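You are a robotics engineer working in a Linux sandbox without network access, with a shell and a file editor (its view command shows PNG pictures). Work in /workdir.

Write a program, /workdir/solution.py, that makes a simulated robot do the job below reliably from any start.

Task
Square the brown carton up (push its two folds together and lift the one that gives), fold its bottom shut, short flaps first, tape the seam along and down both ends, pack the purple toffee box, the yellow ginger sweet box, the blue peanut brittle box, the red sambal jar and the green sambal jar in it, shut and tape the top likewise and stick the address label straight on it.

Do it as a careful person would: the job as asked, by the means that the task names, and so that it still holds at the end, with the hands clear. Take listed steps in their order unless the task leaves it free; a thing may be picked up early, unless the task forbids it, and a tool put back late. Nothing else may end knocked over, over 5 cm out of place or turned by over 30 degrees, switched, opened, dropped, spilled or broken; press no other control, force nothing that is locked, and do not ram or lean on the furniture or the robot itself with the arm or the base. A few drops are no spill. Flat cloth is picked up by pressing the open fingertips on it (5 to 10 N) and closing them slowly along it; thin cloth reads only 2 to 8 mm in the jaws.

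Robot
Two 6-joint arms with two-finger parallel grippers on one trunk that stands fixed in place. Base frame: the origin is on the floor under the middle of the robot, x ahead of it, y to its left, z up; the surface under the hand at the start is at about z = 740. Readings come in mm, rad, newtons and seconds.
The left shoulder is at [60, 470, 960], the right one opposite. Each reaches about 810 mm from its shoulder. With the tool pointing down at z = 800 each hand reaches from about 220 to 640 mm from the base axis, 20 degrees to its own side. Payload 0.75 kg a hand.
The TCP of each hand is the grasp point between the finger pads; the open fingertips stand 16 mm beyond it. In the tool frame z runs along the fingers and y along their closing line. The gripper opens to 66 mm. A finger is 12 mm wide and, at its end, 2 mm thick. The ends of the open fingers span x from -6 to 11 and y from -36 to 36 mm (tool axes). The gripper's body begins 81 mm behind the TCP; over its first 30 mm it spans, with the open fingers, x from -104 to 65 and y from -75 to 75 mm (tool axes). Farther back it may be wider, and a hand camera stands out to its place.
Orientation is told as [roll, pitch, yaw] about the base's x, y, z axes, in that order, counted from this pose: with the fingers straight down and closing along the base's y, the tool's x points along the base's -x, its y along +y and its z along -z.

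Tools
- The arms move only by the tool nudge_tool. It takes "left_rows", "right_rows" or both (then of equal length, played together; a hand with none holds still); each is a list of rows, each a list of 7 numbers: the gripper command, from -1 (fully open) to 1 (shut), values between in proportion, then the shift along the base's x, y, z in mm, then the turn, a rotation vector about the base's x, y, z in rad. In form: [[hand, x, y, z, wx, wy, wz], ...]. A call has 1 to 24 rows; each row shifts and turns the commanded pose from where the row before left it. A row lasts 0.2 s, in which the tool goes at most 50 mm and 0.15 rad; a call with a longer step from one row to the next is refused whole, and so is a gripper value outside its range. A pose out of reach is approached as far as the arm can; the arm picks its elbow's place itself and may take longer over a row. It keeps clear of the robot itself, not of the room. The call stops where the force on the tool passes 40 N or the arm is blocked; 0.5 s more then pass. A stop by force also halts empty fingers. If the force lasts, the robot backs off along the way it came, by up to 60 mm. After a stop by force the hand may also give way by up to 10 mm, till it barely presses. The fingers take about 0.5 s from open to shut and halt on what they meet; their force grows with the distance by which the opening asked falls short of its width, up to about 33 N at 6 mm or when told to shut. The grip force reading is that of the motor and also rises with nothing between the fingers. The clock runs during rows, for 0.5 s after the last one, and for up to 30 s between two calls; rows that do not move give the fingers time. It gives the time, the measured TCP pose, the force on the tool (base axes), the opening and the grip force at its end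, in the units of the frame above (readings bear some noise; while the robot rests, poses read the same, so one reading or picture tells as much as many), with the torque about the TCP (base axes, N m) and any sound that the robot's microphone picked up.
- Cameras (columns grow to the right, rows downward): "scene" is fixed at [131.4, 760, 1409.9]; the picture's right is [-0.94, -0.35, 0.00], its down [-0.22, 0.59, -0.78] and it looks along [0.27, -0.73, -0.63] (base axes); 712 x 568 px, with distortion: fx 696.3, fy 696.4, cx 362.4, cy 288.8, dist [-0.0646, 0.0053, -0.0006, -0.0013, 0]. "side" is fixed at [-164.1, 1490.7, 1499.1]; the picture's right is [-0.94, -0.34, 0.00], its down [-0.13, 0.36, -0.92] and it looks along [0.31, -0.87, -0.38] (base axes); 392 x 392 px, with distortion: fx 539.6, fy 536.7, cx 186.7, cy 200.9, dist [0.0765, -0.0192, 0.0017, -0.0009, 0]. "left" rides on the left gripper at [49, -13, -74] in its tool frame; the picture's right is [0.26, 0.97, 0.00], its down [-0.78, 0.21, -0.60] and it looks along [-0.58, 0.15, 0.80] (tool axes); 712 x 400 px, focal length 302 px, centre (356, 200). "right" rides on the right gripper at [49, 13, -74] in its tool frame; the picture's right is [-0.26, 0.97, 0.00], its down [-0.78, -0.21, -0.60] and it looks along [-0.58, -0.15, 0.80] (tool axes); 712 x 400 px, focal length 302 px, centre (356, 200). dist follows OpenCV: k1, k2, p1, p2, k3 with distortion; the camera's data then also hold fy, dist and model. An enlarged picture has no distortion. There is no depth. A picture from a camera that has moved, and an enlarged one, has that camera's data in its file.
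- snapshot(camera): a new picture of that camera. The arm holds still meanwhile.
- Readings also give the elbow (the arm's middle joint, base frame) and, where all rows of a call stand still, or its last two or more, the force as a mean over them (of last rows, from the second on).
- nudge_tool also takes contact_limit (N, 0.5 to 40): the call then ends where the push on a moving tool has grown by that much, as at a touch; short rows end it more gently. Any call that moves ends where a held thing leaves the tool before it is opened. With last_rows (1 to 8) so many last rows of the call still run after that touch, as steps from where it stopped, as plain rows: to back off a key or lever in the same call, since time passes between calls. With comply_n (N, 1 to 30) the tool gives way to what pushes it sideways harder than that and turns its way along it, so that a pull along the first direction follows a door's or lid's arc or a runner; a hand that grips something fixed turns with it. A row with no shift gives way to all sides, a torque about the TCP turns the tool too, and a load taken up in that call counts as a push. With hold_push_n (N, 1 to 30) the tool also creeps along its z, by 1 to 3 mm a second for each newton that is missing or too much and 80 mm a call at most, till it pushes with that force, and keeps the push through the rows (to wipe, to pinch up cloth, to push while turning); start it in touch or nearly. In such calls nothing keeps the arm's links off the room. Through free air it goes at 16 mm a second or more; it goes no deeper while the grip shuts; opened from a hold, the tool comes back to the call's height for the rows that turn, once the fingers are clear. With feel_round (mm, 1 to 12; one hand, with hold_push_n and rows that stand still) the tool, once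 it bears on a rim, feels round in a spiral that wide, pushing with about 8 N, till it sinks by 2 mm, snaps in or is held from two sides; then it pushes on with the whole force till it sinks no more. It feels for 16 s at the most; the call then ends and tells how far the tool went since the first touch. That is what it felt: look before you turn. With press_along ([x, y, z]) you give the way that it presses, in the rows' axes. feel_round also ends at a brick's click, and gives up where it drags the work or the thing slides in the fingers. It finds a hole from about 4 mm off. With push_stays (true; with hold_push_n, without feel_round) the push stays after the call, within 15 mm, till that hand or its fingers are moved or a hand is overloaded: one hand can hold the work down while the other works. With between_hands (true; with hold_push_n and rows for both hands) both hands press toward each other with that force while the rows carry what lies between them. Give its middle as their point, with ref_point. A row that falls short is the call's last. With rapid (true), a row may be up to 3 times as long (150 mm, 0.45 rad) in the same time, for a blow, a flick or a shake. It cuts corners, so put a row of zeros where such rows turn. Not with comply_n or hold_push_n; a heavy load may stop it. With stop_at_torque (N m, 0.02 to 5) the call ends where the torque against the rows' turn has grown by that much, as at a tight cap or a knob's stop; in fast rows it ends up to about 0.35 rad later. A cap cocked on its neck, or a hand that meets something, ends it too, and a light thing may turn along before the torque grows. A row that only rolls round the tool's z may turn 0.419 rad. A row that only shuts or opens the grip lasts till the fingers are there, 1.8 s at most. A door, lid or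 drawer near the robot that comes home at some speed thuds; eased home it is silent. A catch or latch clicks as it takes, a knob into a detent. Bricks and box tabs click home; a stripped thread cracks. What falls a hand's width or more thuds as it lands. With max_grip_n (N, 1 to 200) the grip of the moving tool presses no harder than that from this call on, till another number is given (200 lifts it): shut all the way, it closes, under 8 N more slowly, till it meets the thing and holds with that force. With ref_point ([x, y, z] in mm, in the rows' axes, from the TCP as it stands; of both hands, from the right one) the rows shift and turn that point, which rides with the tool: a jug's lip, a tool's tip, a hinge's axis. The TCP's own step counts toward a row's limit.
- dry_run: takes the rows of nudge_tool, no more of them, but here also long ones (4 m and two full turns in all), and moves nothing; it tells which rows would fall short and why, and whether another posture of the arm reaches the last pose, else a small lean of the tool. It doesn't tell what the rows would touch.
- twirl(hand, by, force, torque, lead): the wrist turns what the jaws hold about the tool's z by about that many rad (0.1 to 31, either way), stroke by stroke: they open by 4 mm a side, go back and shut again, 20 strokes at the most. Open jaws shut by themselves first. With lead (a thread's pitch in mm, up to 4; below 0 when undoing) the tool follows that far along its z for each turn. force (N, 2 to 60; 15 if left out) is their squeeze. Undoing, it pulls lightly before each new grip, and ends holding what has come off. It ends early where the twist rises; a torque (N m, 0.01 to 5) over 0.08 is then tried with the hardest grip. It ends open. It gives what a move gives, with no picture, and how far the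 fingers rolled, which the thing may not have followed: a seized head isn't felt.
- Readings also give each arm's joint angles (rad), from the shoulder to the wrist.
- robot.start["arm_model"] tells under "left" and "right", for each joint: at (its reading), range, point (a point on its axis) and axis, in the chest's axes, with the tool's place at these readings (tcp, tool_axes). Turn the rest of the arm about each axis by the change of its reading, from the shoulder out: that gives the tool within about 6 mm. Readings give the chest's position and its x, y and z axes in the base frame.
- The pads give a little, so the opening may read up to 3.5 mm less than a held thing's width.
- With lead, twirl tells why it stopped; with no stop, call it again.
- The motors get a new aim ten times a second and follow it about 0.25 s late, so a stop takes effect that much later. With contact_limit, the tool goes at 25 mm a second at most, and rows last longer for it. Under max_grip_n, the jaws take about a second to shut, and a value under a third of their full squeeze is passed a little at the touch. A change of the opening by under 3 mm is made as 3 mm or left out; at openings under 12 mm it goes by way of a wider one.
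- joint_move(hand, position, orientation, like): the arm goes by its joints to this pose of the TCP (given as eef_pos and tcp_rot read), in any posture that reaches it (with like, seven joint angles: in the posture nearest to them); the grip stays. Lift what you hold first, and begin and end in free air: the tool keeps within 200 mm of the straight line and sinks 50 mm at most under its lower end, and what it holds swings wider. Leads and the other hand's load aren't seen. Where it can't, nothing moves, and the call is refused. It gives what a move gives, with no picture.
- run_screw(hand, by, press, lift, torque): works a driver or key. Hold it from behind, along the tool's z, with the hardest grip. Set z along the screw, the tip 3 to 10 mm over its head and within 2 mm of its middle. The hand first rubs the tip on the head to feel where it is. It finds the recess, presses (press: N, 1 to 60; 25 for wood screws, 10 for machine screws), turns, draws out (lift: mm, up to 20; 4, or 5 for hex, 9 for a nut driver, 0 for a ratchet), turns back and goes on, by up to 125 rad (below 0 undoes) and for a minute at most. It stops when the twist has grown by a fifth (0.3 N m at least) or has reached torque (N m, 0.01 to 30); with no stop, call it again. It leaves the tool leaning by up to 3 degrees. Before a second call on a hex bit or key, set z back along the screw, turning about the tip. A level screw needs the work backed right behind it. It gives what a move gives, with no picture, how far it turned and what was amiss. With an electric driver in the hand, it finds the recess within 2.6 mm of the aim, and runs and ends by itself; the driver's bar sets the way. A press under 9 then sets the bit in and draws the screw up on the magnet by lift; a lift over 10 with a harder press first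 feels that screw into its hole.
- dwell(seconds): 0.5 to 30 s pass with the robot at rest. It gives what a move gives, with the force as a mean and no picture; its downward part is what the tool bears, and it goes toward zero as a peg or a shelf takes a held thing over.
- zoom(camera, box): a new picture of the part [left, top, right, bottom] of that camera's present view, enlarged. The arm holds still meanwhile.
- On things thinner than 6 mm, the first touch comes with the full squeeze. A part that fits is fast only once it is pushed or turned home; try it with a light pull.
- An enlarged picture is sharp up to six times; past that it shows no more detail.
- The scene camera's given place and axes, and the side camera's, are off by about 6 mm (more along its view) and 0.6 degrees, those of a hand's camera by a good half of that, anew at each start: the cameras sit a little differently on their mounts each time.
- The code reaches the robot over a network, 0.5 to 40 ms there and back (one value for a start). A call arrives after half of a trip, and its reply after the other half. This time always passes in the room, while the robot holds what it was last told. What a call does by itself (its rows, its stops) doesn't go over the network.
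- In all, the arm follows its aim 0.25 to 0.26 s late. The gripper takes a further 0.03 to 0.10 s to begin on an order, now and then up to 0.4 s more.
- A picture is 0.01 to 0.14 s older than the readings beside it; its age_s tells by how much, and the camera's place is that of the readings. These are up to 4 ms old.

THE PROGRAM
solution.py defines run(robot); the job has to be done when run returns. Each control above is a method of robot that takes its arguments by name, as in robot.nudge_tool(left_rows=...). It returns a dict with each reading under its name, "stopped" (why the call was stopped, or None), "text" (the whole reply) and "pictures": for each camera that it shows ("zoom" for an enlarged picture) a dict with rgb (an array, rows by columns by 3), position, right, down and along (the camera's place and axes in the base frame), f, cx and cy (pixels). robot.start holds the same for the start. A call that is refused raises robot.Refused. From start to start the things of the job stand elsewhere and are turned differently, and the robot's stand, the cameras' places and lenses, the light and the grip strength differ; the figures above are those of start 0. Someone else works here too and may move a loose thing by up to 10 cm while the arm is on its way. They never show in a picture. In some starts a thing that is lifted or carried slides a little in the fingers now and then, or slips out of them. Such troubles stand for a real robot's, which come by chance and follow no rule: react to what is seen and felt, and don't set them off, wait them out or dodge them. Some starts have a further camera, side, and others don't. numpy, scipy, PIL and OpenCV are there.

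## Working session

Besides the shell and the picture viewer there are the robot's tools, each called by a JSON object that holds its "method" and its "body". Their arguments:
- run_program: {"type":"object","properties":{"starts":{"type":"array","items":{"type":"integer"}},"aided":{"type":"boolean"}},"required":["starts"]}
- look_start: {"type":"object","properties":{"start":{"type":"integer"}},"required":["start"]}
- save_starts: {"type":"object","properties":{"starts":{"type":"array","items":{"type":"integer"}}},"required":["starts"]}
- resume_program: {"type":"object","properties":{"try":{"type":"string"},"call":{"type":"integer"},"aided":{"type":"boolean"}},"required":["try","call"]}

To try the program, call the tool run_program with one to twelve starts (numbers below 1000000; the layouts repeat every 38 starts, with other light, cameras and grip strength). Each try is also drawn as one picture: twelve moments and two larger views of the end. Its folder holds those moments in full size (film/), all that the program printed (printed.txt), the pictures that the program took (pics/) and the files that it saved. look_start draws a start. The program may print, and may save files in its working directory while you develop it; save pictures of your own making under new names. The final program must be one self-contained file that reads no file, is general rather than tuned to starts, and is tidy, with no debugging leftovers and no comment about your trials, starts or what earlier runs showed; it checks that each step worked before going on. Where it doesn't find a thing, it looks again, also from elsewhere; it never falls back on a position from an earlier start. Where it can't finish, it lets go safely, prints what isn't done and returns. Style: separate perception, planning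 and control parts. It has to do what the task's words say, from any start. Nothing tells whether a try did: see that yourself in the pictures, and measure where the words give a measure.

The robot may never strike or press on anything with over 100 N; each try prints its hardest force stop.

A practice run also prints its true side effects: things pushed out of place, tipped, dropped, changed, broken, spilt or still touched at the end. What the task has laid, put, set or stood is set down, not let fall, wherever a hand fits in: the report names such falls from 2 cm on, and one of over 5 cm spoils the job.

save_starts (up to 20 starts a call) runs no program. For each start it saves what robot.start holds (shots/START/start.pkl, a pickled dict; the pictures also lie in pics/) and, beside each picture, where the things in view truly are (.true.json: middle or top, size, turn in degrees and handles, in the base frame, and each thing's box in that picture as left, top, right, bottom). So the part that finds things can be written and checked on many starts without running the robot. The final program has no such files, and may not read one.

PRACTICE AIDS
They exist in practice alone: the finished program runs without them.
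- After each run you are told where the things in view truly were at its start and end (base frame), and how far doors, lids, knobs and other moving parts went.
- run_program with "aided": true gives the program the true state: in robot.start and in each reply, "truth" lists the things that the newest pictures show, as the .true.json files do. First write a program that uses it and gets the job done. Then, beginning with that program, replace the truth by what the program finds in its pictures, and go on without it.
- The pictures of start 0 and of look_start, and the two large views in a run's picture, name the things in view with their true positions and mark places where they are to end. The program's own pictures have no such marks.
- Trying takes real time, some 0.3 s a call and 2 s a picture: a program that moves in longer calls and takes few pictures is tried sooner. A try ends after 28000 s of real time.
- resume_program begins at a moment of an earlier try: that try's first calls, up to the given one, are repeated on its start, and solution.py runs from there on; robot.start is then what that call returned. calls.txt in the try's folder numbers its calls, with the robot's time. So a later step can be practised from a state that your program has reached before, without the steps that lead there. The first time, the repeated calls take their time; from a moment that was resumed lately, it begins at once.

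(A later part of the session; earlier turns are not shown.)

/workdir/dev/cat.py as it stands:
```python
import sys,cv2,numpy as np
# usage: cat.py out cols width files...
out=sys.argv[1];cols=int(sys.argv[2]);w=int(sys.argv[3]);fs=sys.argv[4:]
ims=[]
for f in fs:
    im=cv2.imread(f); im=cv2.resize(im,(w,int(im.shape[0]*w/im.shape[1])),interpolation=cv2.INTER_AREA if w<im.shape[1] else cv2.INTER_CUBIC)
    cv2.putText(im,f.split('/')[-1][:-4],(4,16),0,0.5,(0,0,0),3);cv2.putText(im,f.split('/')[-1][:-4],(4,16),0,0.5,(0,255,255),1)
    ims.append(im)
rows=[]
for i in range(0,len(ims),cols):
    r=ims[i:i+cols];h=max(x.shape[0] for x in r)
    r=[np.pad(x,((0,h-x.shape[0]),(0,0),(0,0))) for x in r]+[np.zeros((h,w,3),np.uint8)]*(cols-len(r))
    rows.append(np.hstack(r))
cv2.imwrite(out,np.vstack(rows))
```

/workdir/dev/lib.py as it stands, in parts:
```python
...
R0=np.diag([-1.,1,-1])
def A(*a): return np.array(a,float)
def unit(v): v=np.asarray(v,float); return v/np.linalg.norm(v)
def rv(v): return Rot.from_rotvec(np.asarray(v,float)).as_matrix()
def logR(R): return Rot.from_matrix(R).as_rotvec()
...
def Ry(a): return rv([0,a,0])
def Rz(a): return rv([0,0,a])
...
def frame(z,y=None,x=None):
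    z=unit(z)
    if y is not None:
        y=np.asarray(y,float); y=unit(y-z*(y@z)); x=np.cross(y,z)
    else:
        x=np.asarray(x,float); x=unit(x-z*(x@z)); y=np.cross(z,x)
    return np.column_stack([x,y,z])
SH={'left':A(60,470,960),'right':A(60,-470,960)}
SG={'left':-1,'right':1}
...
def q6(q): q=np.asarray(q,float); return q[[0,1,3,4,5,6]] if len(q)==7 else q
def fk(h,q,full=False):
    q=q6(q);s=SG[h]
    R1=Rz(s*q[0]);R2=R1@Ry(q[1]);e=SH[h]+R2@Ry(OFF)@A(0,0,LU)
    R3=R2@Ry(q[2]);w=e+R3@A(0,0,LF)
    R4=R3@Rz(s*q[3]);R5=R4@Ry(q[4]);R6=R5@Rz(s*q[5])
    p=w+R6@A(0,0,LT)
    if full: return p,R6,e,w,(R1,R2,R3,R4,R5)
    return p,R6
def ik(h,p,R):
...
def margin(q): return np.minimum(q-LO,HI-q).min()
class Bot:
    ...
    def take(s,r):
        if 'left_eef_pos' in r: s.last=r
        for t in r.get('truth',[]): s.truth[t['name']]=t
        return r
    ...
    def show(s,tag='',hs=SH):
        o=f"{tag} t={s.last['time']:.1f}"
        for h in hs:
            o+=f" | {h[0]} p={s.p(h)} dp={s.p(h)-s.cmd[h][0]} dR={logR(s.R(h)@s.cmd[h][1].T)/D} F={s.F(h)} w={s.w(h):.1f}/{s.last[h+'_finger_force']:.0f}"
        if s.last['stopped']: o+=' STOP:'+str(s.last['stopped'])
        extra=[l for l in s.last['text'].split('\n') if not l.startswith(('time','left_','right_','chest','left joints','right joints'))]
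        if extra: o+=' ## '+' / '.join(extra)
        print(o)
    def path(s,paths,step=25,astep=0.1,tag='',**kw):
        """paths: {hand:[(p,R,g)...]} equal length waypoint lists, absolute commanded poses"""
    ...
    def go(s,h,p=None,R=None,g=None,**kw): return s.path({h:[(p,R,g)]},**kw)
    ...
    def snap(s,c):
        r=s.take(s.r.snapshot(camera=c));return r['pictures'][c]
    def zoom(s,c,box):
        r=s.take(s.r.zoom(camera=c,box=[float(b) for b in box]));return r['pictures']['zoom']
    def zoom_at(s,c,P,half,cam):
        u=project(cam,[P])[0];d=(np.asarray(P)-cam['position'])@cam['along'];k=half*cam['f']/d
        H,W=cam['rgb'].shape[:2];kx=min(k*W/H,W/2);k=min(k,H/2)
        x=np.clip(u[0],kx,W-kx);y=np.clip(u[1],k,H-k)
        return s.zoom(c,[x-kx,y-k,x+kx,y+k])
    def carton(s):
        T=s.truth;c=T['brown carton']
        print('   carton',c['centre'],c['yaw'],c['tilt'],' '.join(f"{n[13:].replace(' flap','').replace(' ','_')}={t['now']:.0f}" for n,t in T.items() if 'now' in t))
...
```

{"method": "run_program", "body": {"starts": [7], "aided": true}}

```text
start 7: the program ran to its end; ended at 23 s after 18 calls; force stops 0; side effects: none; picture: runs/005_start7/film.png
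truly, at the start (base frame, mm): brown carton middle [372.0, -102.0, 742.0], turned -96.0 degrees; purple toffee box middle [584.0, 219.0, 756.0], turned -150.0 degrees; brown carton inside top [327.0, -98.0, 828.0], turned -96.0 degrees; yellow ginger sweet box middle [484.0, 56.0, 755.0], turned 103.0 degrees; blue peanut brittle box middle [361.0, 319.0, 757.0], turned 117.0 degrees; red sambal jar middle [389.0, 163.0, 770.0], turned 9.0 degrees; green sambal jar middle [299.0, 138.0, 770.0], turned 164.0 degrees; address label middle [726.0, -375.0, 815.0], turned -120.0 degrees; brown carton front bottom flap middle [278.0, -93.0, 742.0], turned to 0.0 degrees (shut 90.0, open 0.0); brown carton left bottom flap middle [286.0, -58.0, 749.0], turned to 0.0 degrees (shut 90.0, open 0.0); brown carton left wall middle [375.0, -68.0, 749.0], turned to 2.0 degrees (shut 90.0, open 0.0); brown carton back bottom flap middle [261.0, -262.0, 752.0], turned to 0.0 degrees (shut 90.0, open 0.0); brown carton back wall middle [354.0, -271.0, 752.0], turned to 178.0 degrees (shut 90.0, open 0.0); brown carton right bottom flap middle [261.0, -297.0, 745.0], turned to -0.0 degrees (shut 90.0, open 0.0); brown carton right wall middle [350.0, -307.0, 745.0], turned to 2.0 degrees (shut 90.0, open 0.0); brown carton front top flap middle [465.0, -112.0, 742.0], turned to 0.0 degrees (shut 90.0, open 0.0)
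truly, at the end (base frame, mm): brown carton middle [372.0, -102.0, 742.0], turned -96.0 degrees; purple toffee box middle [584.0, 219.0, 756.0], turned -150.0 degrees; brown carton inside top [327.0, -98.0, 828.0], turned -96.0 degrees; yellow ginger sweet box middle [484.0, 56.0, 755.0], turned 103.0 degrees; blue peanut brittle box middle [361.0, 319.0, 757.0], turned 117.0 degrees; red sambal jar middle [389.0, 163.0, 770.0], turned 9.0 degrees; green sambal jar middle [299.0, 138.0, 770.0], turned 164.0 degrees; address label middle [726.0, -375.0, 815.0], turned -120.0 degrees; red tape gun middle [474.0, -555.0, 769.0], turned -20.0 degrees; brown carton right top flap middle [440.0, -316.0, 745.0], turned to -0.0 degrees (shut 90.0, open 0.0); brown carton left bottom flap middle [286.0, -58.0, 749.0], turned to 0.0 degrees (shut 90.0, open 0.0); label feeder middle [748.0, -388.0, 777.0], turned -120.0 degrees; brown carton left wall middle [375.0, -68.0, 749.0], turned to 2.0 degrees (shut 90.0, open 0.0); brown carton back top flap middle [447.0, -281.0, 752.0], turned to 0.0 degrees (shut 90.0, open 0.0); brown carton front bottom flap middle [278.0, -93.0, 742.0], turned to 0.0 degrees (shut 90.0, open 0.0); brown carton right wall middle [350.0, -307.0, 745.0], turned to 2.0 degrees (shut 90.0, open 0.0)
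truly, parts that move: brown carton front bottom flap turns from 90 (shut) to 0 (open) degrees: 0 at the start, 0 to 0 on the way, 0 at the end; brown carton left bottom flap turns from 90 (shut) to 0 (open) degrees: 0 at the start, 0 to 0 on the way, 0 at the end; brown carton left wall turns from 90 (shut) to 0 (open) degrees: 2 at the start, 2 to 2 on the way, 2 at the end; brown carton back bottom flap turns from 90 (shut) to 0 (open) degrees: 0 at the start, 0 to 0 on the way, 0 at the end; brown carton back wall turns from 90 (shut) to 0 (open) degrees: 178 at the start, 178 to 178 on the way, 178 at the end; brown carton right bottom flap turns from 90 (shut) to 0 (open) degrees: -0 at the start, -0 to -0 on the way, -0 at the end; brown carton right wall turns from 90 (shut) to 0 (open) degrees: 2 at the start, 2 to 2 on the way, 2 at the end; brown carton front top flap turns from 90 (shut) to 0 (open) degrees: 0 at the start, 0 to 0 on the way, 0 at the end
=0.0 | l p=[324.6 141.1 989.4] dp=[0. 0. 0.] dR=[0. 0. 0.] F=[-1.   0.9  0. ] w=66.1/0 | r p=[ 318.3 -153.6 1025.5] dp=[0. 0. 0.] dR=[0. 0. 0.] F=[-0.1  0.3  0.1] w=66.1/0
 t=1.4 | r p=[ 328.8 -197.5 1093.1] dp=[-1.2  2.5 -6.9] dR=[-0.8  0.9 -0.1] F=[-0.4 -0.8 -2.2] w=66.1/0
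None
 t=4.8 | r p=[ 377.6 -476.   957.6] dp=[-2.4  4.   7.6] dR=[ 0.8 -0.3 -0.1] F=[1.3 0.5 1.3] w=66.1/0
{'name': 'red tape gun', 'centre': [474.0, -555.0, 769.0], 'size': [307.0, 125.0, 58.0], 'yaw': -20.0, 'tilt': 0, 'foot_top_z': [740.0, 798.0], 'handles': [[380.0, -540.0, 769.0]]}
 t=6.5 | r p=[ 394.8 -479.8  903.7] dp=[-5.2  0.2  3.7] dR=[ 1.1  0.1 -0.4] F=[-2.7  0.2  0. ] w=66.1/0
 t=8.1 | r p=[ 493.2 -481.3  862.4] dp=[-6.8 -1.3  2.4] dR=[ 1.1  0.4 -0.4] F=[-3.9  0.2 -0.2] w=66.1/0
 t=12.1 | r p=[ 516.2 -399.6  844. ] dp=[-3.8  0.4 -6. ] dR=[-1.   1.   0.2] F=[ 3.4  0.7 -0.4] w=66.1/0
 t=13.7 | r p=[ 513.4 -420.3  821.7] dp=[-6.6 -0.3  1.7] dR=[-0.8  0.6  0.3] F=[-2.9 -1.1  0.7] w=66.1/0
 t=17.7 | r p=[ 443.9 -477.5  894.1] dp=[-6.1  2.5 -5.9] dR=[ 1.   1.1 -0.2] F=[-0.3 -0.4 -2.4] w=66.1/0
 t=21.4 | r p=[ 514.8 -593.4  850.2] dp=[-5.2  6.6  0.2] dR=[ 1.2  2.6 -0.2] F=[-3.   1.7 -0.6] w=66.1/0
 t=23.0 | r p=[ 514.8 -595.8  820.6] dp=[-5.2  4.2  0.6] dR=[0.9 2.3 0.2] F=[-4.2  1.4  0.5] w=66.1/0
{'name': 'purple toffee box', 'centre': [584.0, 219.0, 756.0], 'size': [105.0, 48.0, 32.0], 'yaw': -150.0, 'tilt': 0, 'foot_top_z': [740.0, 772.0]}
{'name': 'yellow ginger sweet box', 'centre': [484.0, 56.0, 755.0], 'size': [85.0, 50.0, 30.0], 'yaw': 103.0, 'tilt': 0, 'foot_top_z': [740.0, 770.0]}
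{'name': 'blue peanut brittle box', 'centre': [361.0, 319.0, 757.0], 'size': [95.0, 45.0, 35.0], 'yaw': 117.0, 'tilt': 0, 'foot_top_z': [740.0, 775.0]}
{'name': 'red sambal jar', 'centre': [389.0, 163.0, 770.0], 'size': [51.0, 51.0, 60.0], 'yaw': 9.0, 'tilt': 0, 'foot_top_z': [740.0, 800.0]}
{'name': 'green sambal jar', 'centre': [299.0, 138.0, 770.0], 'size': [51.0, 51.0, 60.0], 'yaw': 164.0, 'tilt': 0, 'foot_top_z': [740.0, 800.0]}
{'name': 'address label', 'centre': [726.0, -375.0, 815.0], 'size': [76.0, 114.0, 0.0], 'yaw': -120.0, 'tilt': 0, 'foot_top_z': [814.0, 816.0]}
{'name': 'red tape gun', 'centre': [474.0, -555.0, 769.0], 'size': [307.0, 125.0, 58.0], 'yaw': -20.0, 'tilt': 0, 'foot_top_z': [740.0, 798.0], 'handles': [[380.0, -540.0, 769.0]]}
{'name': 'label feeder', 'centre': [748.0, -388.0, 777.0], 'size': [120.0, 118.0, 75.0], 'yaw': -120.0, 'tilt': 0, 'foot_top_z': [740.0, 815.0]}
```

```bash
cd /workdir; ls runs/005_start7/pics | grep png | tr '\n' ' '; python3 dev/cat.py dev/v.png 2 712 $(ls runs/005_start7/pics/*.png | grep -v 000_ )
```

```text
000_left.png 000_right.png 000_scene.png 000_side.png 002_scene.png 003_zoom.png 005_right.png 008_right.png 010_right.png 013_right.png 015_right.png 019_right.png 022_right.png 
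```

View /workdir/dev/v.png

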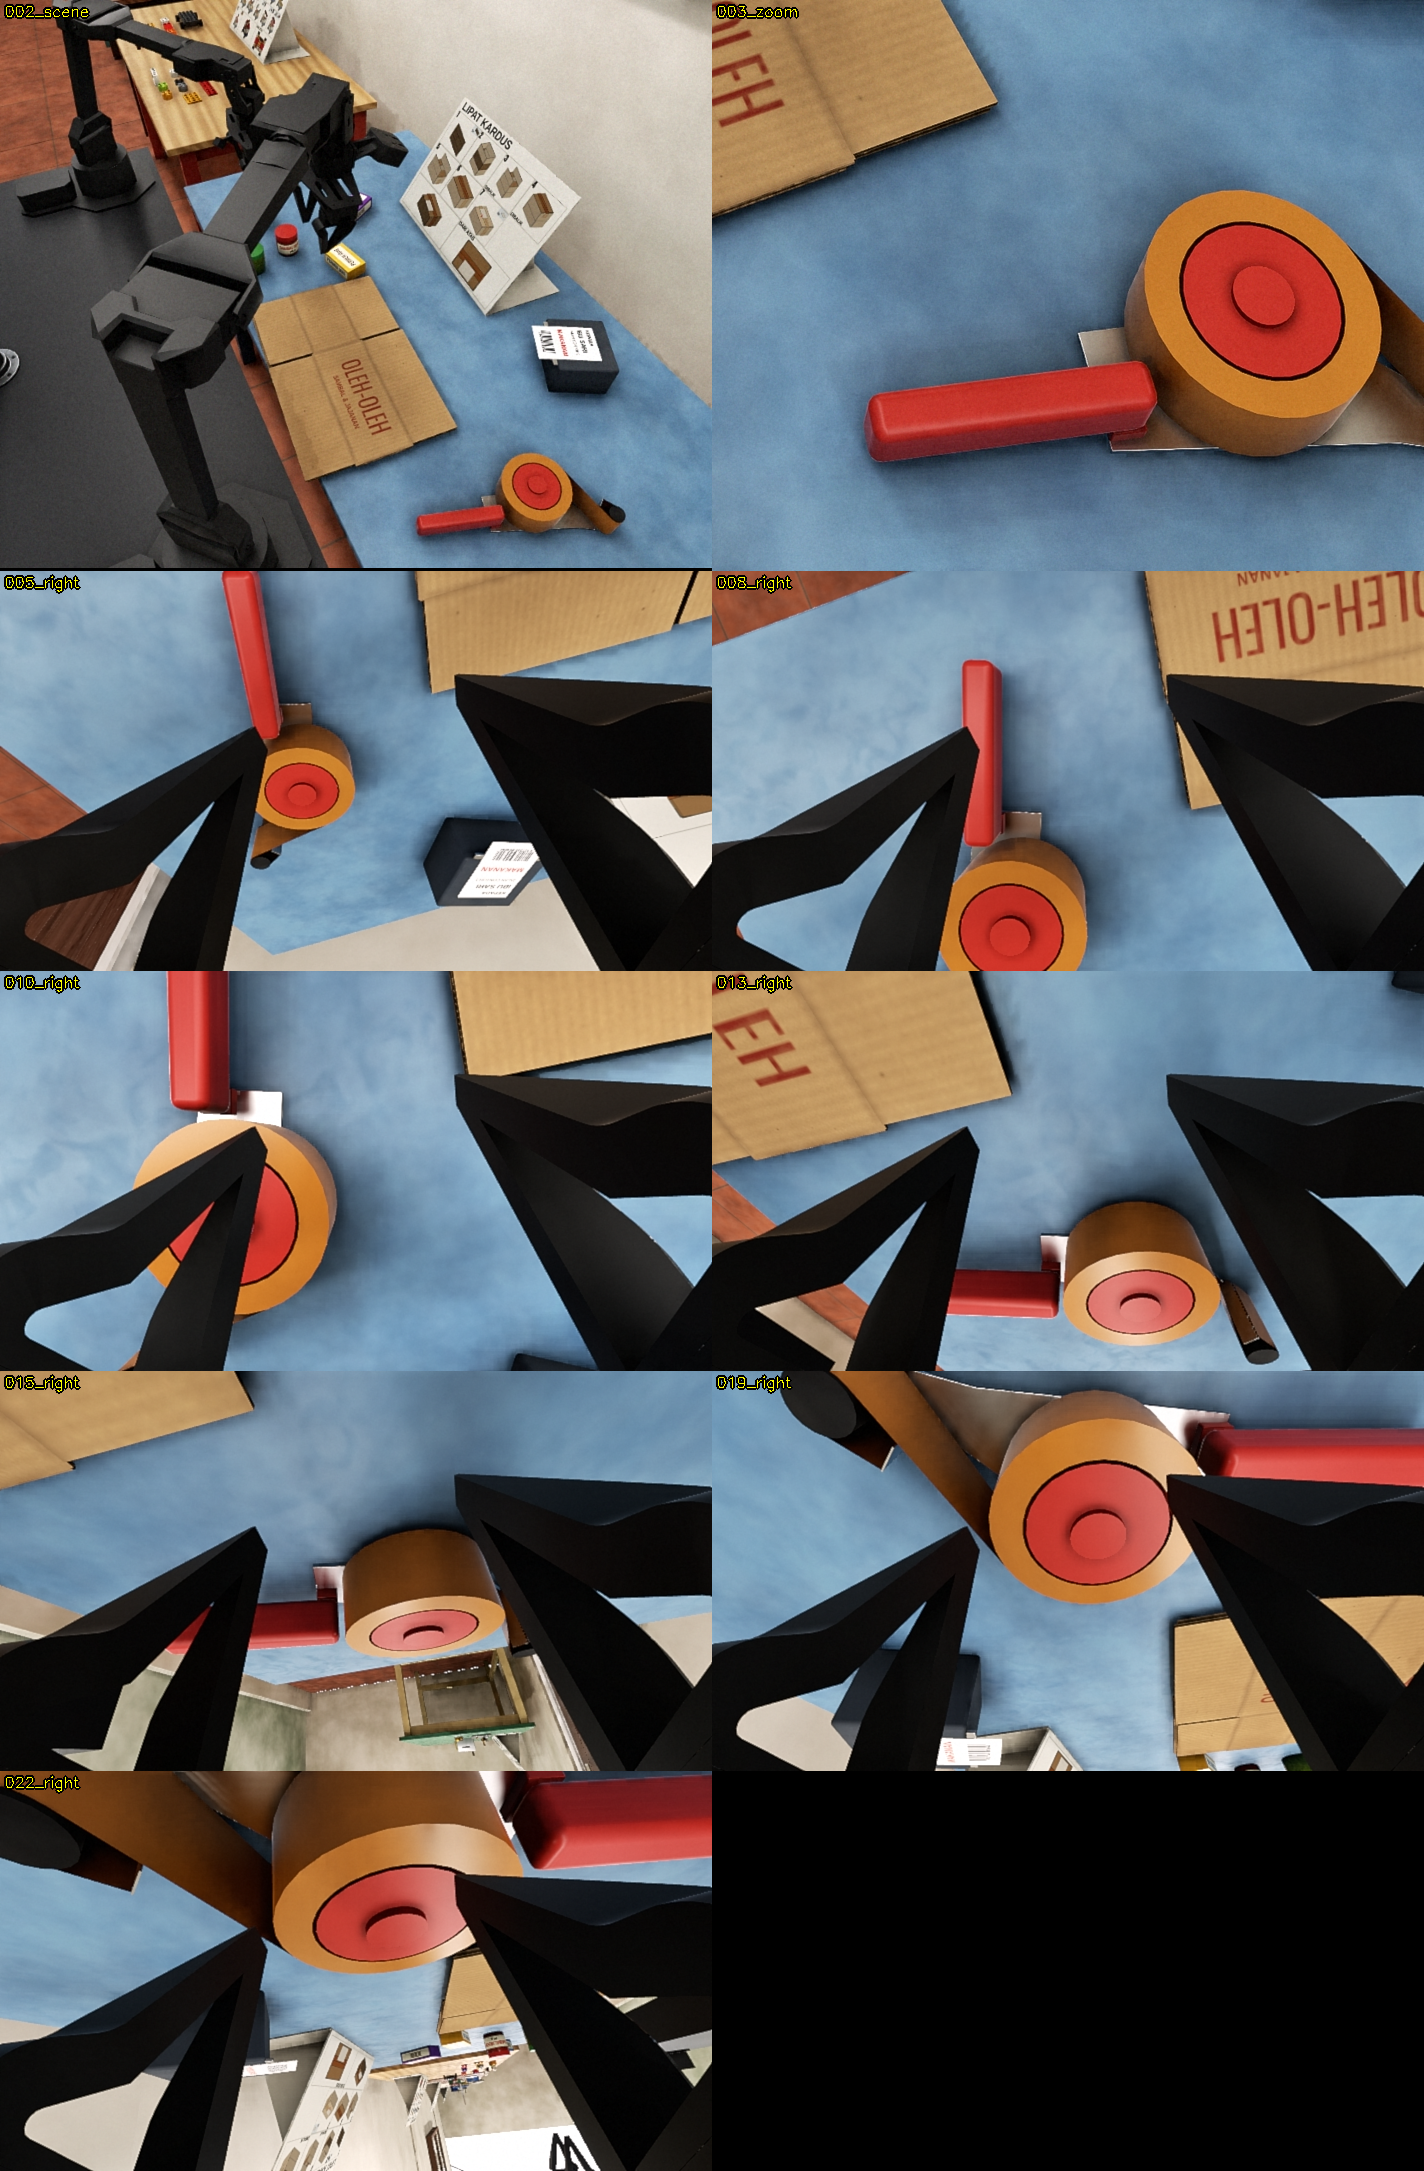

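```bash
cd /workdir; cat >> dev/lib.py <<'E'
CAMP={'left':A(49,-13,-74),'right':A(49,13,-74)}
def _cr(r,a):
    a=unit(a);r=A(*r);r=unit(r-a*(r@a));return np.column_stack([r,np.cross(a,r),a])
CAMR={'left':_cr([0.258,0.966,0],[-0.577,0.153,0.802]),'right':_cr([-0.258,0.966,0],[-0.577,-0.153,0.802])}
def look_pose(h,target,R,dist,px=(356,110)):
    d=R@CAMR[h]@unit([(px[0]-356)/301.5,(px[1]-200)/301.5,1])
    return np.asarray(target,float)-d*dist-R@CAMP[h]
import sys
def logto(name='log.txt'):
    sys.stdout=open(name,'w',buffering=1)
E
cat > solution.py <<'E'
import sys;sys.path.insert(0,'/workdir/dev')
from lib import *
def run(robot):
    logto()
    b=Bot(robot);b.show()
    G=A(474,-555,769)+Rz(-20*D)@A(135,-25,0)
    h='right'
    b.go(h,A(450,-500,950),R0)
    for R,dist in ((Rz(-20*D)@Ry(22*D)@R0,220),(Rz(-110*D)@Ry(-20*D)@R0,220),(Rz(-20*D)@Ry(22*D)@R0,220),(Rz(70*D)@Ry(-20*D)@R0,220),(Rz(120*D)@Ry(-10*D)@R0,220),(Rz(-20*D)@Ry(22*D)@R0,220)):
        b.go(h,look_pose(h,G,R,dist),R);c=b.snap(h)
        b.zoom(h,[356-130,110-73,356+130,110+73])
E
```

```text
(no output)
```

{"method": "run_program", "body": {"starts": [7], "aided": true}}

```text
start 7: the program ran to its end; ended at 27 s after 20 calls; force stops 0; side effects: none; picture: runs/006_start7/film.png
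truly, at the start (base frame, mm): brown carton middle [372.0, -102.0, 742.0], turned -96.0 degrees; purple toffee box middle [584.0, 219.0, 756.0], turned -150.0 degrees; brown carton inside top [327.0, -98.0, 828.0], turned -96.0 degrees; yellow ginger sweet box middle [484.0, 56.0, 755.0], turned 103.0 degrees; blue peanut brittle box middle [361.0, 319.0, 757.0], turned 117.0 degrees; red sambal jar middle [389.0, 163.0, 770.0], turned 9.0 degrees; green sambal jar middle [299.0, 138.0, 770.0], turned 164.0 degrees; address label middle [726.0, -375.0, 815.0], turned -120.0 degrees; brown carton front bottom flap middle [278.0, -93.0, 742.0], turned to 0.0 degrees (shut 90.0, open 0.0); brown carton left bottom flap middle [286.0, -58.0, 749.0], turned to 0.0 degrees (shut 90.0, open 0.0); brown carton left wall middle [375.0, -68.0, 749.0], turned to 2.0 degrees (shut 90.0, open 0.0); brown carton back bottom flap middle [261.0, -262.0, 752.0], turned to 0.0 degrees (shut 90.0, open 0.0); brown carton back wall middle [354.0, -271.0, 752.0], turned to 178.0 degrees (shut 90.0, open 0.0); brown carton right bottom flap middle [261.0, -297.0, 745.0], turned to -0.0 degrees (shut 90.0, open 0.0); brown carton right wall middle [350.0, -307.0, 745.0], turned to 2.0 degrees (shut 90.0, open 0.0); brown carton front top flap middle [465.0, -112.0, 742.0], turned to 0.0 degrees (shut 90.0, open 0.0)
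truly, at the end (base frame, mm): brown carton middle [372.0, -102.0, 742.0], turned -96.0 degrees; purple toffee box middle [584.0, 219.0, 756.0], turned -150.0 degrees; brown carton inside top [327.0, -98.0, 828.0], turned -96.0 degrees; yellow ginger sweet box middle [484.0, 56.0, 755.0], turned 103.0 degrees; blue peanut brittle box middle [361.0, 319.0, 757.0], turned 117.0 degrees; red sambal jar middle [389.0, 163.0, 770.0], turned 9.0 degrees; green sambal jar middle [299.0, 138.0, 770.0], turned 164.0 degrees; address label middle [726.0, -375.0, 815.0], turned -120.0 degrees; red tape gun middle [474.0, -555.0, 769.0], turned -20.0 degrees; label feeder middle [748.0, -388.0, 777.0], turned -120.0 degrees; brown carton left bottom flap middle [286.0, -58.0, 749.0], turned to 0.0 degrees (shut 90.0, open 0.0); brown carton left wall middle [375.0, -68.0, 749.0], turned to 2.0 degrees (shut 90.0, open 0.0); brown carton front bottom flap middle [278.0, -93.0, 742.0], turned to 0.0 degrees (shut 90.0, open 0.0); brown carton left top flap middle [465.0, -77.0, 749.0], turned to 0.0 degrees (shut 90.0, open 0.0); brown carton back top flap middle [447.0, -281.0, 752.0], turned to 0.0 degrees (shut 90.0, open 0.0); brown carton front top flap middle [465.0, -112.0, 742.0], turned to 0.0 degrees (shut 90.0, open 0.0)
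truly, parts that move: brown carton front bottom flap turns from 90 (shut) to 0 (open) degrees: 0 at the start, 0 to 0 on the way, 0 at the end; brown carton left bottom flap turns from 90 (shut) to 0 (open) degrees: 0 at the start, 0 to 0 on the way, 0 at the end; brown carton left wall turns from 90 (shut) to 0 (open) degrees: 2 at the start, 2 to 2 on the way, 2 at the end; brown carton back bottom flap turns from 90 (shut) to 0 (open) degrees: 0 at the start, 0 to 0 on the way, 0 at the end; brown carton back wall turns from 90 (shut) to 0 (open) degrees: 178 at the start, 178 to 178 on the way, 178 at the end; brown carton right bottom flap turns from 90 (shut) to 0 (open) degrees: -0 at the start, -0 to -0 on the way, -0 at the end; brown carton right wall turns from 90 (shut) to 0 (open) degrees: 2 at the start, 2 to 2 on the way, 2 at the end; brown carton front top flap turns from 90 (shut) to 0 (open) degrees: 0 at the start, 0 to 0 on the way, 0 at the end
```

```bash
cd /workdir; d=$(ls -d runs/* | tail -1); cat $d/log.txt; python3 dev/cat.py dev/v.png 2 712 $(ls $d/pics/*zoom.png )
```

```text
 t=0.0 | l p=[324.6 141.1 989.4] dp=[0. 0. 0.] dR=[0. 0. 0.] F=[-1.   0.9  0. ] w=66.1/0 | r p=[ 318.3 -153.6 1025.5] dp=[0. 0. 0.] dR=[0. 0. 0.] F=[-0.1  0.3  0.1] w=66.1/0
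 t=3.8 | r p=[ 443.9 -498.9  950.5] dp=[-6.1  1.1  0.5] dR=[ 1.   0.7 -0.3] F=[-2.2  0.5 -0.4] w=66.1/0
 t=5.7 | r p=[ 574.1 -593.2  911.9] dp=[-46.2  35.   10.9] dR=[ 0.1 -5.4  5.2] F=[-4.   1.4  0.3] w=66.1/0 ## right hand out of reach, approached as far as the arm can: row 7 (row 7: the arm is stretched; short by 6.0 mm and 0.017 rad)
 t=9.7 | r p=[ 574.7 -530.6  896.6] dp=[-46.7  32.5  11.1] dR=[-4.9  5.3  5.1] F=[-5.6 -1.   0.6] w=66.1/0
 t=13.8 | r p=[ 575.5 -592.4  913.1] dp=[-44.8  35.8  12.1] dR=[-0.4 -5.4  4.2] F=[-2.6  1.4 -0.7] w=66.1/0
 t=17.8 | r p=[ 517.6 -650.8  896.4] dp=[-45.6  35.5  10.9] dR=[ 5.6 -2.5  4.2] F=[ 2.7 -0.9 -0.2] w=66.1/0
 t=20.2 | r p=[ 562.5 -633.3  906.6] dp=[-47.7  34.8  11.1] dR=[6.6 3.8 4.2] F=[-5.6  2.6  0. ] w=66.1/0
 t=26.6 | r p=[ 574.2 -596.8  911.2] dp=[-46.1  31.4  10.2] dR=[ 0.  -5.2  4.8] F=[-3.4  1.2  0.1] w=66.1/0
```

View /workdir/dev/v.png

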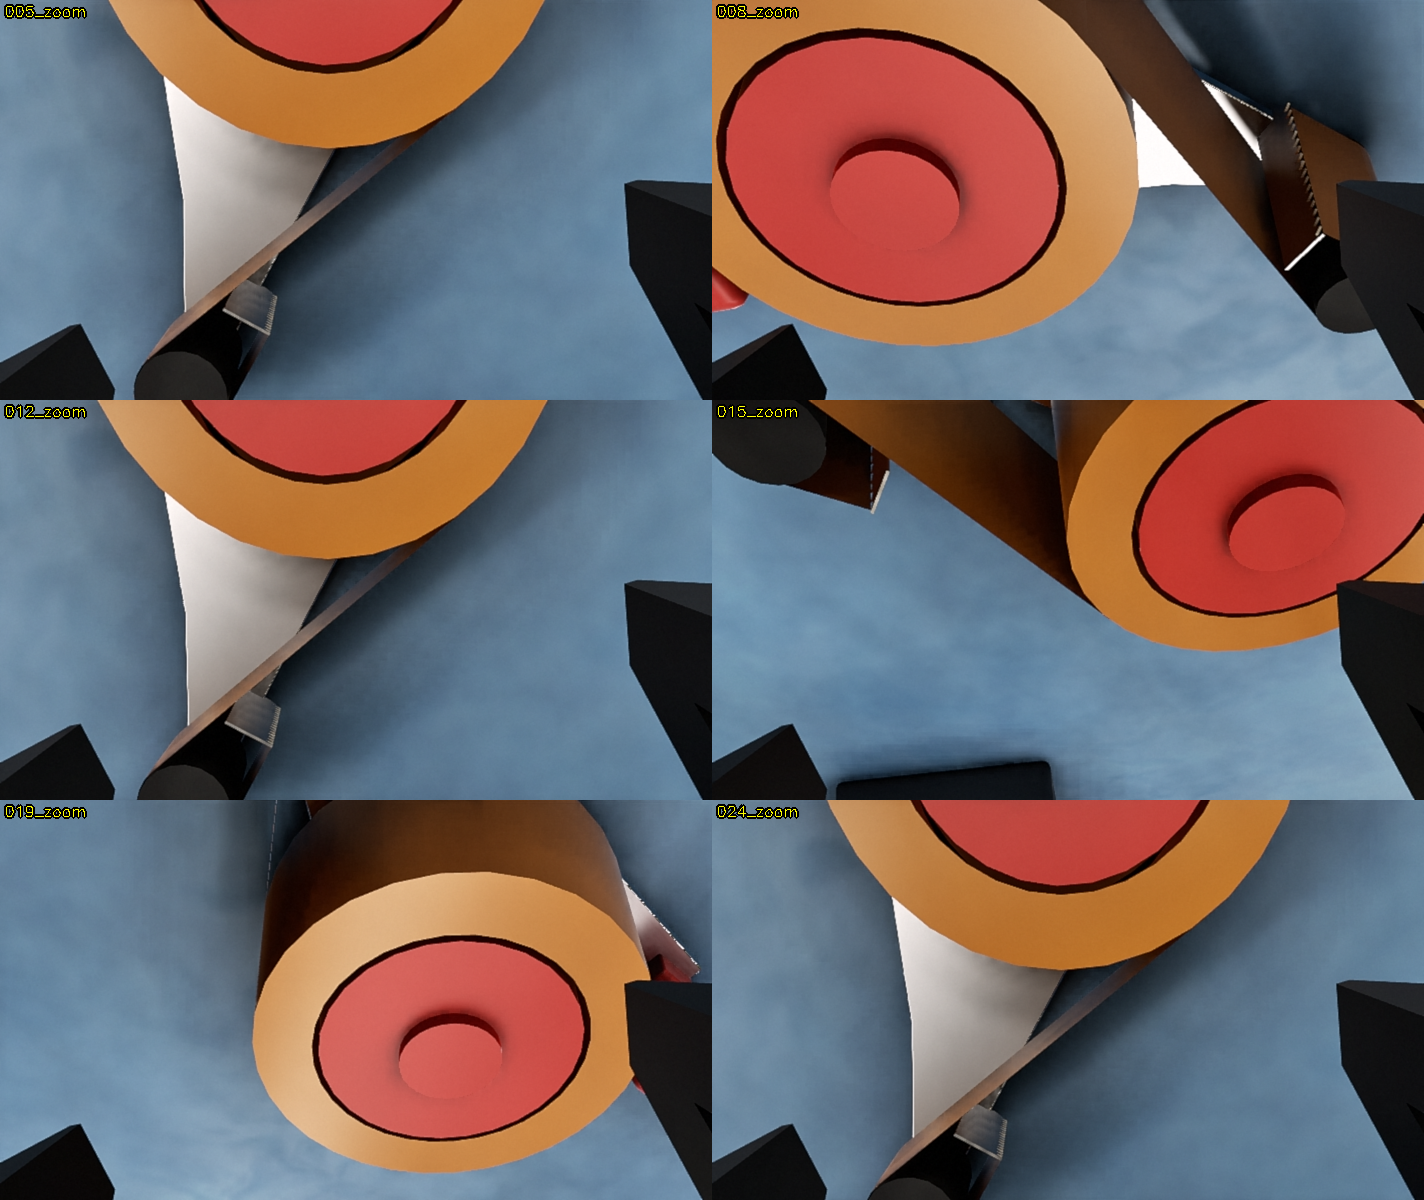

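```bash
cd /workdir; cat > solution.py <<'E'
import sys;sys.path.insert(0,'/workdir/dev')
from lib import *
import pickle
def run(robot):
    logto()
    b=Bot(robot,quiet=True);rng=np.random.default_rng(1);log=[]
    def rec(tag):
        log.append(dict(tag=tag,cmd=dict(b.cmd),r={k:v for k,v in b.last.items() if k not in('pictures','truth')}))
    rec('start')
    home={'left':A(330,250,960),'right':A(330,-250,960)}
    b.path({h:[(home[h],R0)] for h in SH});rec('go')
    for i in range(60):
        P={}
        for h in SH:
            if i%4==0:
                while 1:
                    p=home[h]+rng.uniform(-1,1,3)*A(70,70,70);R=rv(rng.uniform(-1,1,3)*A(.5,.5,.8))@R0
                    s=ik(h,p,R)
                    if s and margin(s[0])>.25 and s[0][2]>.6 and s[0][4]>.5: break
            else:
                p=b.cmd[h][0]+rng.normal(0,5,3);R=rv(rng.normal(0,.02,3))@b.cmd[h][1]
            P[h]=[(p,R)]
        b.path(P);rec('go')
        if i%4==0:
            b.take(robot.dwell(seconds=1));rec('dwell')
    pickle.dump(log,open('log.pkl','wb'))
E
```

```text
(no output)
```

{"method": "run_program", "body": {"starts": [0]}}

```text
start 0: the program ran to its end; ended at 99 s after 76 calls; force stops 0; side effects: none; picture: runs/007_start0/film.png
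truly, at the start (base frame, mm): brown carton middle [365.0, -15.0, 742.0], turned -90.0 degrees; purple toffee box middle [563.0, 90.0, 756.0], turned 173.0 degrees; brown carton inside top [320.0, -15.0, 828.0], turned -90.0 degrees; yellow ginger sweet box middle [570.0, 3.0, 755.0], turned 31.0 degrees; blue peanut brittle box middle [345.0, 196.0, 757.0], turned -42.0 degrees; red sambal jar middle [239.0, 319.0, 770.0], turned 177.0 degrees; green sambal jar middle [368.0, 352.0, 770.0], turned 102.0 degrees; address label middle [585.0, -350.0, 815.0], turned -90.0 degrees; brown carton left wall middle [365.0, 20.0, 749.0], turned to 2.0 degrees (shut 90.0, open 0.0); brown carton front bottom flap middle [271.0, -15.0, 742.0], turned to 0.0 degrees (shut 90.0, open 0.0); brown carton left bottom flap middle [275.0, 20.0, 749.0], turned to 0.0 degrees (shut 90.0, open 0.0); brown carton back wall middle [365.0, -185.0, 752.0], turned to 178.0 degrees (shut 90.0, open 0.0); brown carton back bottom flap middle [271.0, -185.0, 752.0], turned to 0.0 degrees (shut 90.0, open 0.0); brown carton front top flap middle [459.0, -15.0, 742.0], turned to 0.0 degrees (shut 90.0, open 0.0); brown carton left top flap middle [455.0, 20.0, 749.0], turned to 0.0 degrees (shut 90.0, open 0.0); brown carton back top flap middle [459.0, -185.0, 752.0], turned to 0.0 degrees (shut 90.0, open 0.0)
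truly, at the end (base frame, mm): brown carton middle [365.0, -15.0, 742.0], turned -90.0 degrees; purple toffee box middle [563.0, 90.0, 756.0], turned 173.0 degrees; brown carton inside top [320.0, -15.0, 828.0], turned -90.0 degrees; yellow ginger sweet box middle [570.0, 3.0, 755.0], turned 31.0 degrees; blue peanut brittle box middle [345.0, 196.0, 757.0], turned -42.0 degrees; red sambal jar middle [239.0, 319.0, 770.0], turned 177.0 degrees; green sambal jar middle [368.0, 352.0, 770.0], turned 102.0 degrees; address label middle [585.0, -350.0, 815.0], turned -90.0 degrees; brown carton back wall middle [365.0, -185.0, 752.0], turned to 178.0 degrees (shut 90.0, open 0.0); brown carton back bottom flap middle [271.0, -185.0, 752.0], turned to 0.0 degrees (shut 90.0, open 0.0); brown carton back top flap middle [459.0, -185.0, 752.0], turned to 0.0 degrees (shut 90.0, open 0.0); brown carton front bottom flap middle [271.0, -15.0, 742.0], turned to 0.0 degrees (shut 90.0, open 0.0); brown carton front top flap middle [459.0, -15.0, 742.0], turned to 0.0 degrees (shut 90.0, open 0.0); brown carton left wall middle [365.0, 20.0, 749.0], turned to 2.0 degrees (shut 90.0, open 0.0); brown carton left bottom flap middle [275.0, 20.0, 749.0], turned to 0.0 degrees (shut 90.0, open 0.0); brown carton left top flap middle [455.0, 20.0, 749.0], turned to 0.0 degrees (shut 90.0, open 0.0)
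truly, parts that move: brown carton left wall turns from 90 (shut) to 0 (open) degrees: 2 at the start, 2 to 2 on the way, 2 at the end; brown carton front bottom flap turns from 90 (shut) to 0 (open) degrees: 0 at the start, 0 to 0 on the way, 0 at the end; brown carton left bottom flap turns from 90 (shut) to 0 (open) degrees: 0 at the start, 0 to 0 on the way, 0 at the end; brown carton back wall turns from 90 (shut) to 0 (open) degrees: 178 at the start, 178 to 178 on the way, 178 at the end; brown carton back bottom flap turns from 90 (shut) to 0 (open) degrees: 0 at the start, 0 to 0 on the way, 0 at the end; brown carton front top flap turns from 90 (shut) to 0 (open) degrees: 0 at the start, 0 to 0 on the way, 0 at the end; brown carton left top flap turns from 90 (shut) to 0 (open) degrees: 0 at the start, 0 to 0 on the way, 0 at the end; brown carton back top flap turns from 90 (shut) to 0 (open) degrees: 0 at the start, 0 to 0 on the way, 0 at the end
```

```bash
cd /workdir; cat >> dev/lib.py <<'E'
def jac(h,q):
    p,R,e,w,Rs=fk(h,q,True);s=SG[h]
    ax=[A(0,0,s),Rs[0][:,1],Rs[0][:,1],s*Rs[2][:,2],Rs[3][:,1],s*R[:,2]];pt=[SH[h],SH[h],e,w,w,w]
    return np.array([np.r_[np.cross(a,p-o)/1000,a] for a,o in zip(ax,pt)]).T
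E
d=$(ls -d runs/* | tail -1); cat $d/log.txt; python3 - $d <<'E'
import sys;sys.path.insert(0,'dev')
from lib import *
import pickle
np.set_printoptions(precision=2)
log=pickle.load(open(sys.argv[1]+'/log.pkl','rb'))
for h in ['right']:
    E=[];T=[];prev=None
    for l in log[:32]:
        r=l['r'];q=q6(r[h+'_joint angles']);qc=ik(h,*l['cmd'][h])[0]
        tau=jac(h,q).T@np.r_[r[h+'_contact_force'],r[h+'_wrist_torque']]
        print(l['tag'][:2],(qc-q)/D,tau,(q-prev)/D if prev is not None else '');prev=q
for h in SH:
    E=[];T=[]
    for l in log:
        r=l['r'];q=q6(r[h+'_joint angles']);qc=ik(h,*l['cmd'][h])[0]
        E.append(qc-q);T.append(jac(h,q).T@np.r_[r[h+'_contact_force'],r[h+'_wrist_torque']])
    E=np.array(E);T=np.array(T)
    for j in range(6):
        c=np.polyfit(T[:,j],E[:,j]/D,1);print(h,j,c,np.std(E[:,j]/D-np.polyval(c,T[:,j])).round(2),np.percentile(E[:,j]/D,[5,50,95]))
E
```

```text
st [ 0.02 -0.05  0.14  0.01 -0.08  0.01] [ 0.11 -0.03 -0.2   0.07 -0.16  0.04] 
go [ 0.27 -0.29  0.94 -0.4  -0.91  0.16] [-0.16 -0.2  -0.6  -0.06 -0.29  0.06] [-15.58 -26.76  44.23   0.4  -18.56 -15.07]
go [ 0.27  1.34 -1.02 -0.7   0.15 -0.03] [-0.19  0.05  0.95  0.04  0.65 -0.  ] [  0.4   21.49 -26.81 -12.09  32.77  -3.09]
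dw [ 0.27  1.17 -0.74 -0.7  -0.08  0.08] [-0.35  0.27  0.82 -0.03  0.38  0.03] [ 0.    0.17 -0.29  0.    0.23 -0.11]
go [ 0.44  1.12 -0.33 -0.61 -0.05  0.15] [-0.1  -0.07  0.03 -0.04  0.01  0.04] [ 0.    0.    0.    0.    0.69 -1.43]
go [ 0.13  1.03 -0.69 -0.37 -0.18  0.24] [0.15 0.18 1.   0.27 0.67 0.05] [-1.72  0.34 -0.29  0.52 -1.03 -3.27]
go [-0.06  0.49  0.37 -0.42 -0.44  0.41] [ 0.04 -0.36 -0.18 -0.03  0.09  0.05] [-0.4   0.   -0.11  0.17 -0.17 -0.11]
go [-0.    0.03  0.89  0.62 -0.87 -0.57] [-0.32  0.11 -0.6  -0.12 -0.45  0.  ] [  8.71 -37.41  36.67  22.57 -44.92  31.68]
dw [-0.    0.14  0.67  0.51 -0.59 -0.57] [ 0.24  0.03 -0.74  0.13 -0.44 -0.04] [ 0.   -0.11  0.23  0.11 -0.29  0.  ]
go [-0.36  1.01  0.85  1.19 -0.71 -1.28] [-0.15 -0.41 -0.14 -0.04  0.11  0.02] [ 0.    0.63  0.    0.8  -0.69  0.11]
go [-0.    0.05  0.86  0.47 -0.83 -0.62] [-0.5  -0.36 -1.   -0.19 -0.47 -0.04] [ 0.52 -0.63  0.92 -1.32 -1.2   2.01]
go [-0.3   0.92 -0.26  0.9  -0.47 -1.05] [ 0.35  0.28  0.9   0.07  0.43 -0.03] [ 0.    0.23  0.   -0.69  0.29  3.09]
go [ 0.38  1.16  0.32 -1.87 -1.23  1.64] [ 0.3  -0.45 -0.18  0.21  0.09  0.07] [ -2.41  13.46  -2.81 -13.87  -8.42 -68.01]
dw [ 0.38  1.16  0.32 -1.87 -1.17  1.81] [ 0.36 -0.24 -0.19  0.2  -0.01  0.03] [ 0.    0.    0.    0.   -0.06 -0.17]
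go [ 0.72  0.88  0.75 -2.46 -1.54  2.27] [ 0.04 -0.24 -0.35  0.05 -0.09  0.05] [-0.23  0.    0.97  0.06 -2.01 -0.69]
go [ 0.99  0.9   0.83 -2.34 -1.28  2.49] [ 0.03 -0.08 -0.13 -0.01 -0.02 -0.01] [ 1.15  0.    0.8  -1.49 -0.92  1.38]
go [ 0.38  0.2   0.5  -1.6  -1.28  1.58] [-0.09 -0.24 -0.96 -0.03 -0.47  0.03] [-0.74 -0.06  2.69  1.09 -2.98 -1.09]
go [-0.44  0.79  0.3   0.22 -0.74  0.67] [ 0.14 -0.27  0.65  0.11  0.55 -0.04] [ -5.56   9.45 -28.48   1.15  61.99  67.21]
dw [-0.44  0.68  0.42  0.16 -0.85  0.62] [-0.12  0.17  0.85 -0.05  0.35 -0.06] [ 0.    0.11 -0.11  0.06  0.11  0.06]
go [-0.37  0.68  0.05  0.19 -0.82 -0.29] [0.08 0.23 0.99 0.07 0.46 0.03] [-0.74  0.92 -0.17  0.    0.   -0.69]
go [-0.41  0.4   1.    0.46 -0.9   0.51] [ 0.24 -0.15 -0.37  0.08 -0.11 -0.04] [-0.29  0.    0.74  0.52 -2.41  0.23]
go [-0.49 -0.38  1.02  0.23 -0.79  0.04] [-0.02 -0.29 -0.92 -0.03 -0.39 -0.01] [-0.46  0.    1.43 -0.97 -2.29  0.06]
go [ 0.1   0.71  0.09 -0.5  -0.91 -0.56] [ 0.19 -0.13  0.54  0.03  0.39 -0.  ] [ -7.91  -1.03  -1.03  15.58  -3.04 -58.38]
dw [ 0.22  0.48  0.26 -0.79 -1.2  -0.39] [-0.06  0.15  0.57 -0.14  0.3   0.04] [-0.11  0.23 -0.17  0.29  0.29 -0.17]
go [ 0.64 -0.44  0.82 -1.09 -0.84  0.58] [-0.06 -0.28 -0.88  0.1  -0.39 -0.03] [ 0.   -0.11  0.29 -0.11 -0.29  0.29]
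go [ 0.68 -0.45  0.82 -0.92 -0.83  0.2 ] [-0.13 -0.24 -1.11  0.09 -0.6  -0.03] [ 0.69 -0.29  0.52 -0.29 -1.09  1.6 ]
go [ 0.06 -0.68  1.25 -1.02 -1.06 -0.35] [ 0.02 -0.16 -1.19  0.2  -0.66  0.01] [-0.11 -2.01  1.78 -0.92 -0.97 -1.2 ]
go [ 0.27  0.68  0.23 -1.11 -0.63  1.22] [-0.22  0.31  1.02  0.16  0.57 -0.01] [ 19.82   8.48  -4.87 -32.89  -4.64  26.01]
dw [ 0.27  0.57  0.46 -0.83 -0.63  1.16] [-0.45  0.02  0.76 -0.05  0.45 -0.02] [ 0.    0.11 -0.23 -0.29  0.    0.06]
go [ 0.54 -0.38  1.25 -0.86 -0.72  1.32] [ 0.41 -0.16 -0.88 -0.04 -0.54 -0.04] [ 0.69  0.    0.34 -0.8  -0.29  0.52]
go [ 0.55 -0.77  1.53 -1.03 -0.89  0.88] [ 0.17  0.08 -1.04 -0.12 -0.75  0.03] [ 0.29 -1.6   3.5  -2.58 -4.41 -0.29]
go [ 0.13 -0.68  1.26 -0.94 -0.87  1.15] [ 0.4  -0.34 -1.04 -0.01 -0.53  0.03] [ 0.   -0.57  1.26 -0.8  -1.78 -0.23]
left 0 [-0.2   0.31] 0.49 [-0.56  0.25  1.04]
left 1 [-0.04 -0.05] 0.62 [-1.16 -0.04  0.9 ]
left 2 [-0.6   0.18] 0.36 [-0.74  0.27  1.04]
left 3 [ 0.47 -0.08] 0.53 [-1.   -0.12  0.82]
left 4 [ 0.11 -0.3 ] 0.29 [-0.77 -0.31  0.1 ]
left 5 [-8.77  0.41] 0.61 [-0.5   0.34  1.69]
right 0 [0.16 0.15] 0.41 [-0.57  0.25  0.75]
right 1 [0.41 0.29] 0.53 [-0.68  0.22  1.18]
right 2 [-0.51  0.42] 0.44 [-0.7   0.47  1.36]
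right 3 [-0.08 -0.62] 0.85 [-1.95 -0.77  0.68]
right 4 [-0.05 -0.94] 0.44 [-1.74 -0.85 -0.16]
right 5 [1.53 0.5 ] 0.93 [-0.93  0.43  2.32]
```

```bash
cd /workdir; cat >> dev/lib.py <<'E'
def settle(b,T,n=3,tol=1.5,**kw):
    """T: {hand:(p,R)}; moves there and trims the command until the reading matches"""
    b.path({h:[T[h]] for h in T},**kw)
    for i in range(n):
        P={}
        for h,(p,R) in T.items():
            e=p-b.p(h);a=logR(R@b.R(h).T)
            if np.linalg.norm(e)>tol or np.linalg.norm(a)>.02: P[h]=[(b.cmd[h][0]+e*.9,rv(a*.8)@b.cmd[h][1])]
        if not P: break
        b.path(P,**kw)
def tip2tcp(p,R): return np.asarray(p,float)-R[:,2]*16
Z=A(0,0,1)
E
cat > dev/last.sh <<'E'
#!/bin/bash
# last.sh [cols] [width] [glob]
cd /workdir; d=$(ls -d runs/* | tail -1); echo $d; cat $d/log.txt; grep -A20 Traceback $d/printed.txt
f=$(ls $d/pics/${3:-*}.png 2>/dev/null| grep -v '/000_'); [ -n "$f" ] && python3 dev/cat.py dev/v.png ${1:-3} ${2:-500} $f; true
E
chmod +x dev/last.sh
cat > solution.py <<'E'
import sys;sys.path.insert(0,'/workdir/dev')
from lib import *
def run(robot):
    logto()
    b=Bot(robot);cam=robot.start['pictures']['scene']
    c=b.truth['brown carton'];C=A(*c['centre']);u=Rz(c['yaw']*D)@A(1,0,0);v=np.cross(Z,u)
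    RL=frame(-Z+u*.3,x=-u);RR=frame(-Z-u*.7,x=u)
    L=C-u*132;L[2]=745;Rr=C+u*305;Rr[2]=745
    settle(b,{'left':(tip2tcp(L+Z*60,RL),RL),'right':(tip2tcp(Rr+Z*60,RR),RR)},n=0)
    settle(b,{'left':(tip2tcp(L,RL),RL),'right':(tip2tcp(Rr,RR),RR)},n=2)
    def pic(): b.zoom_at('scene',C+u*60+Z*60,230,cam);b.carton()
    pic();b.snap('left');b.snap('right')
    b.path({'left':[(b.cmd['left'][0]+u*12,None)],'right':[(b.cmd['right'][0]-u*15,None)]},step=5);b.carton()
    base=b.cmd['right'][0]
    for th in (10,20,30,45,60,75):
        t=th*D;p=base-u*170*(1-np.cos(t))-u*8+Z*170*np.sin(t)*.85
        b.go('right',p,step=8);b.show('',['left']);pic()
E
```

```text
(no output)
```

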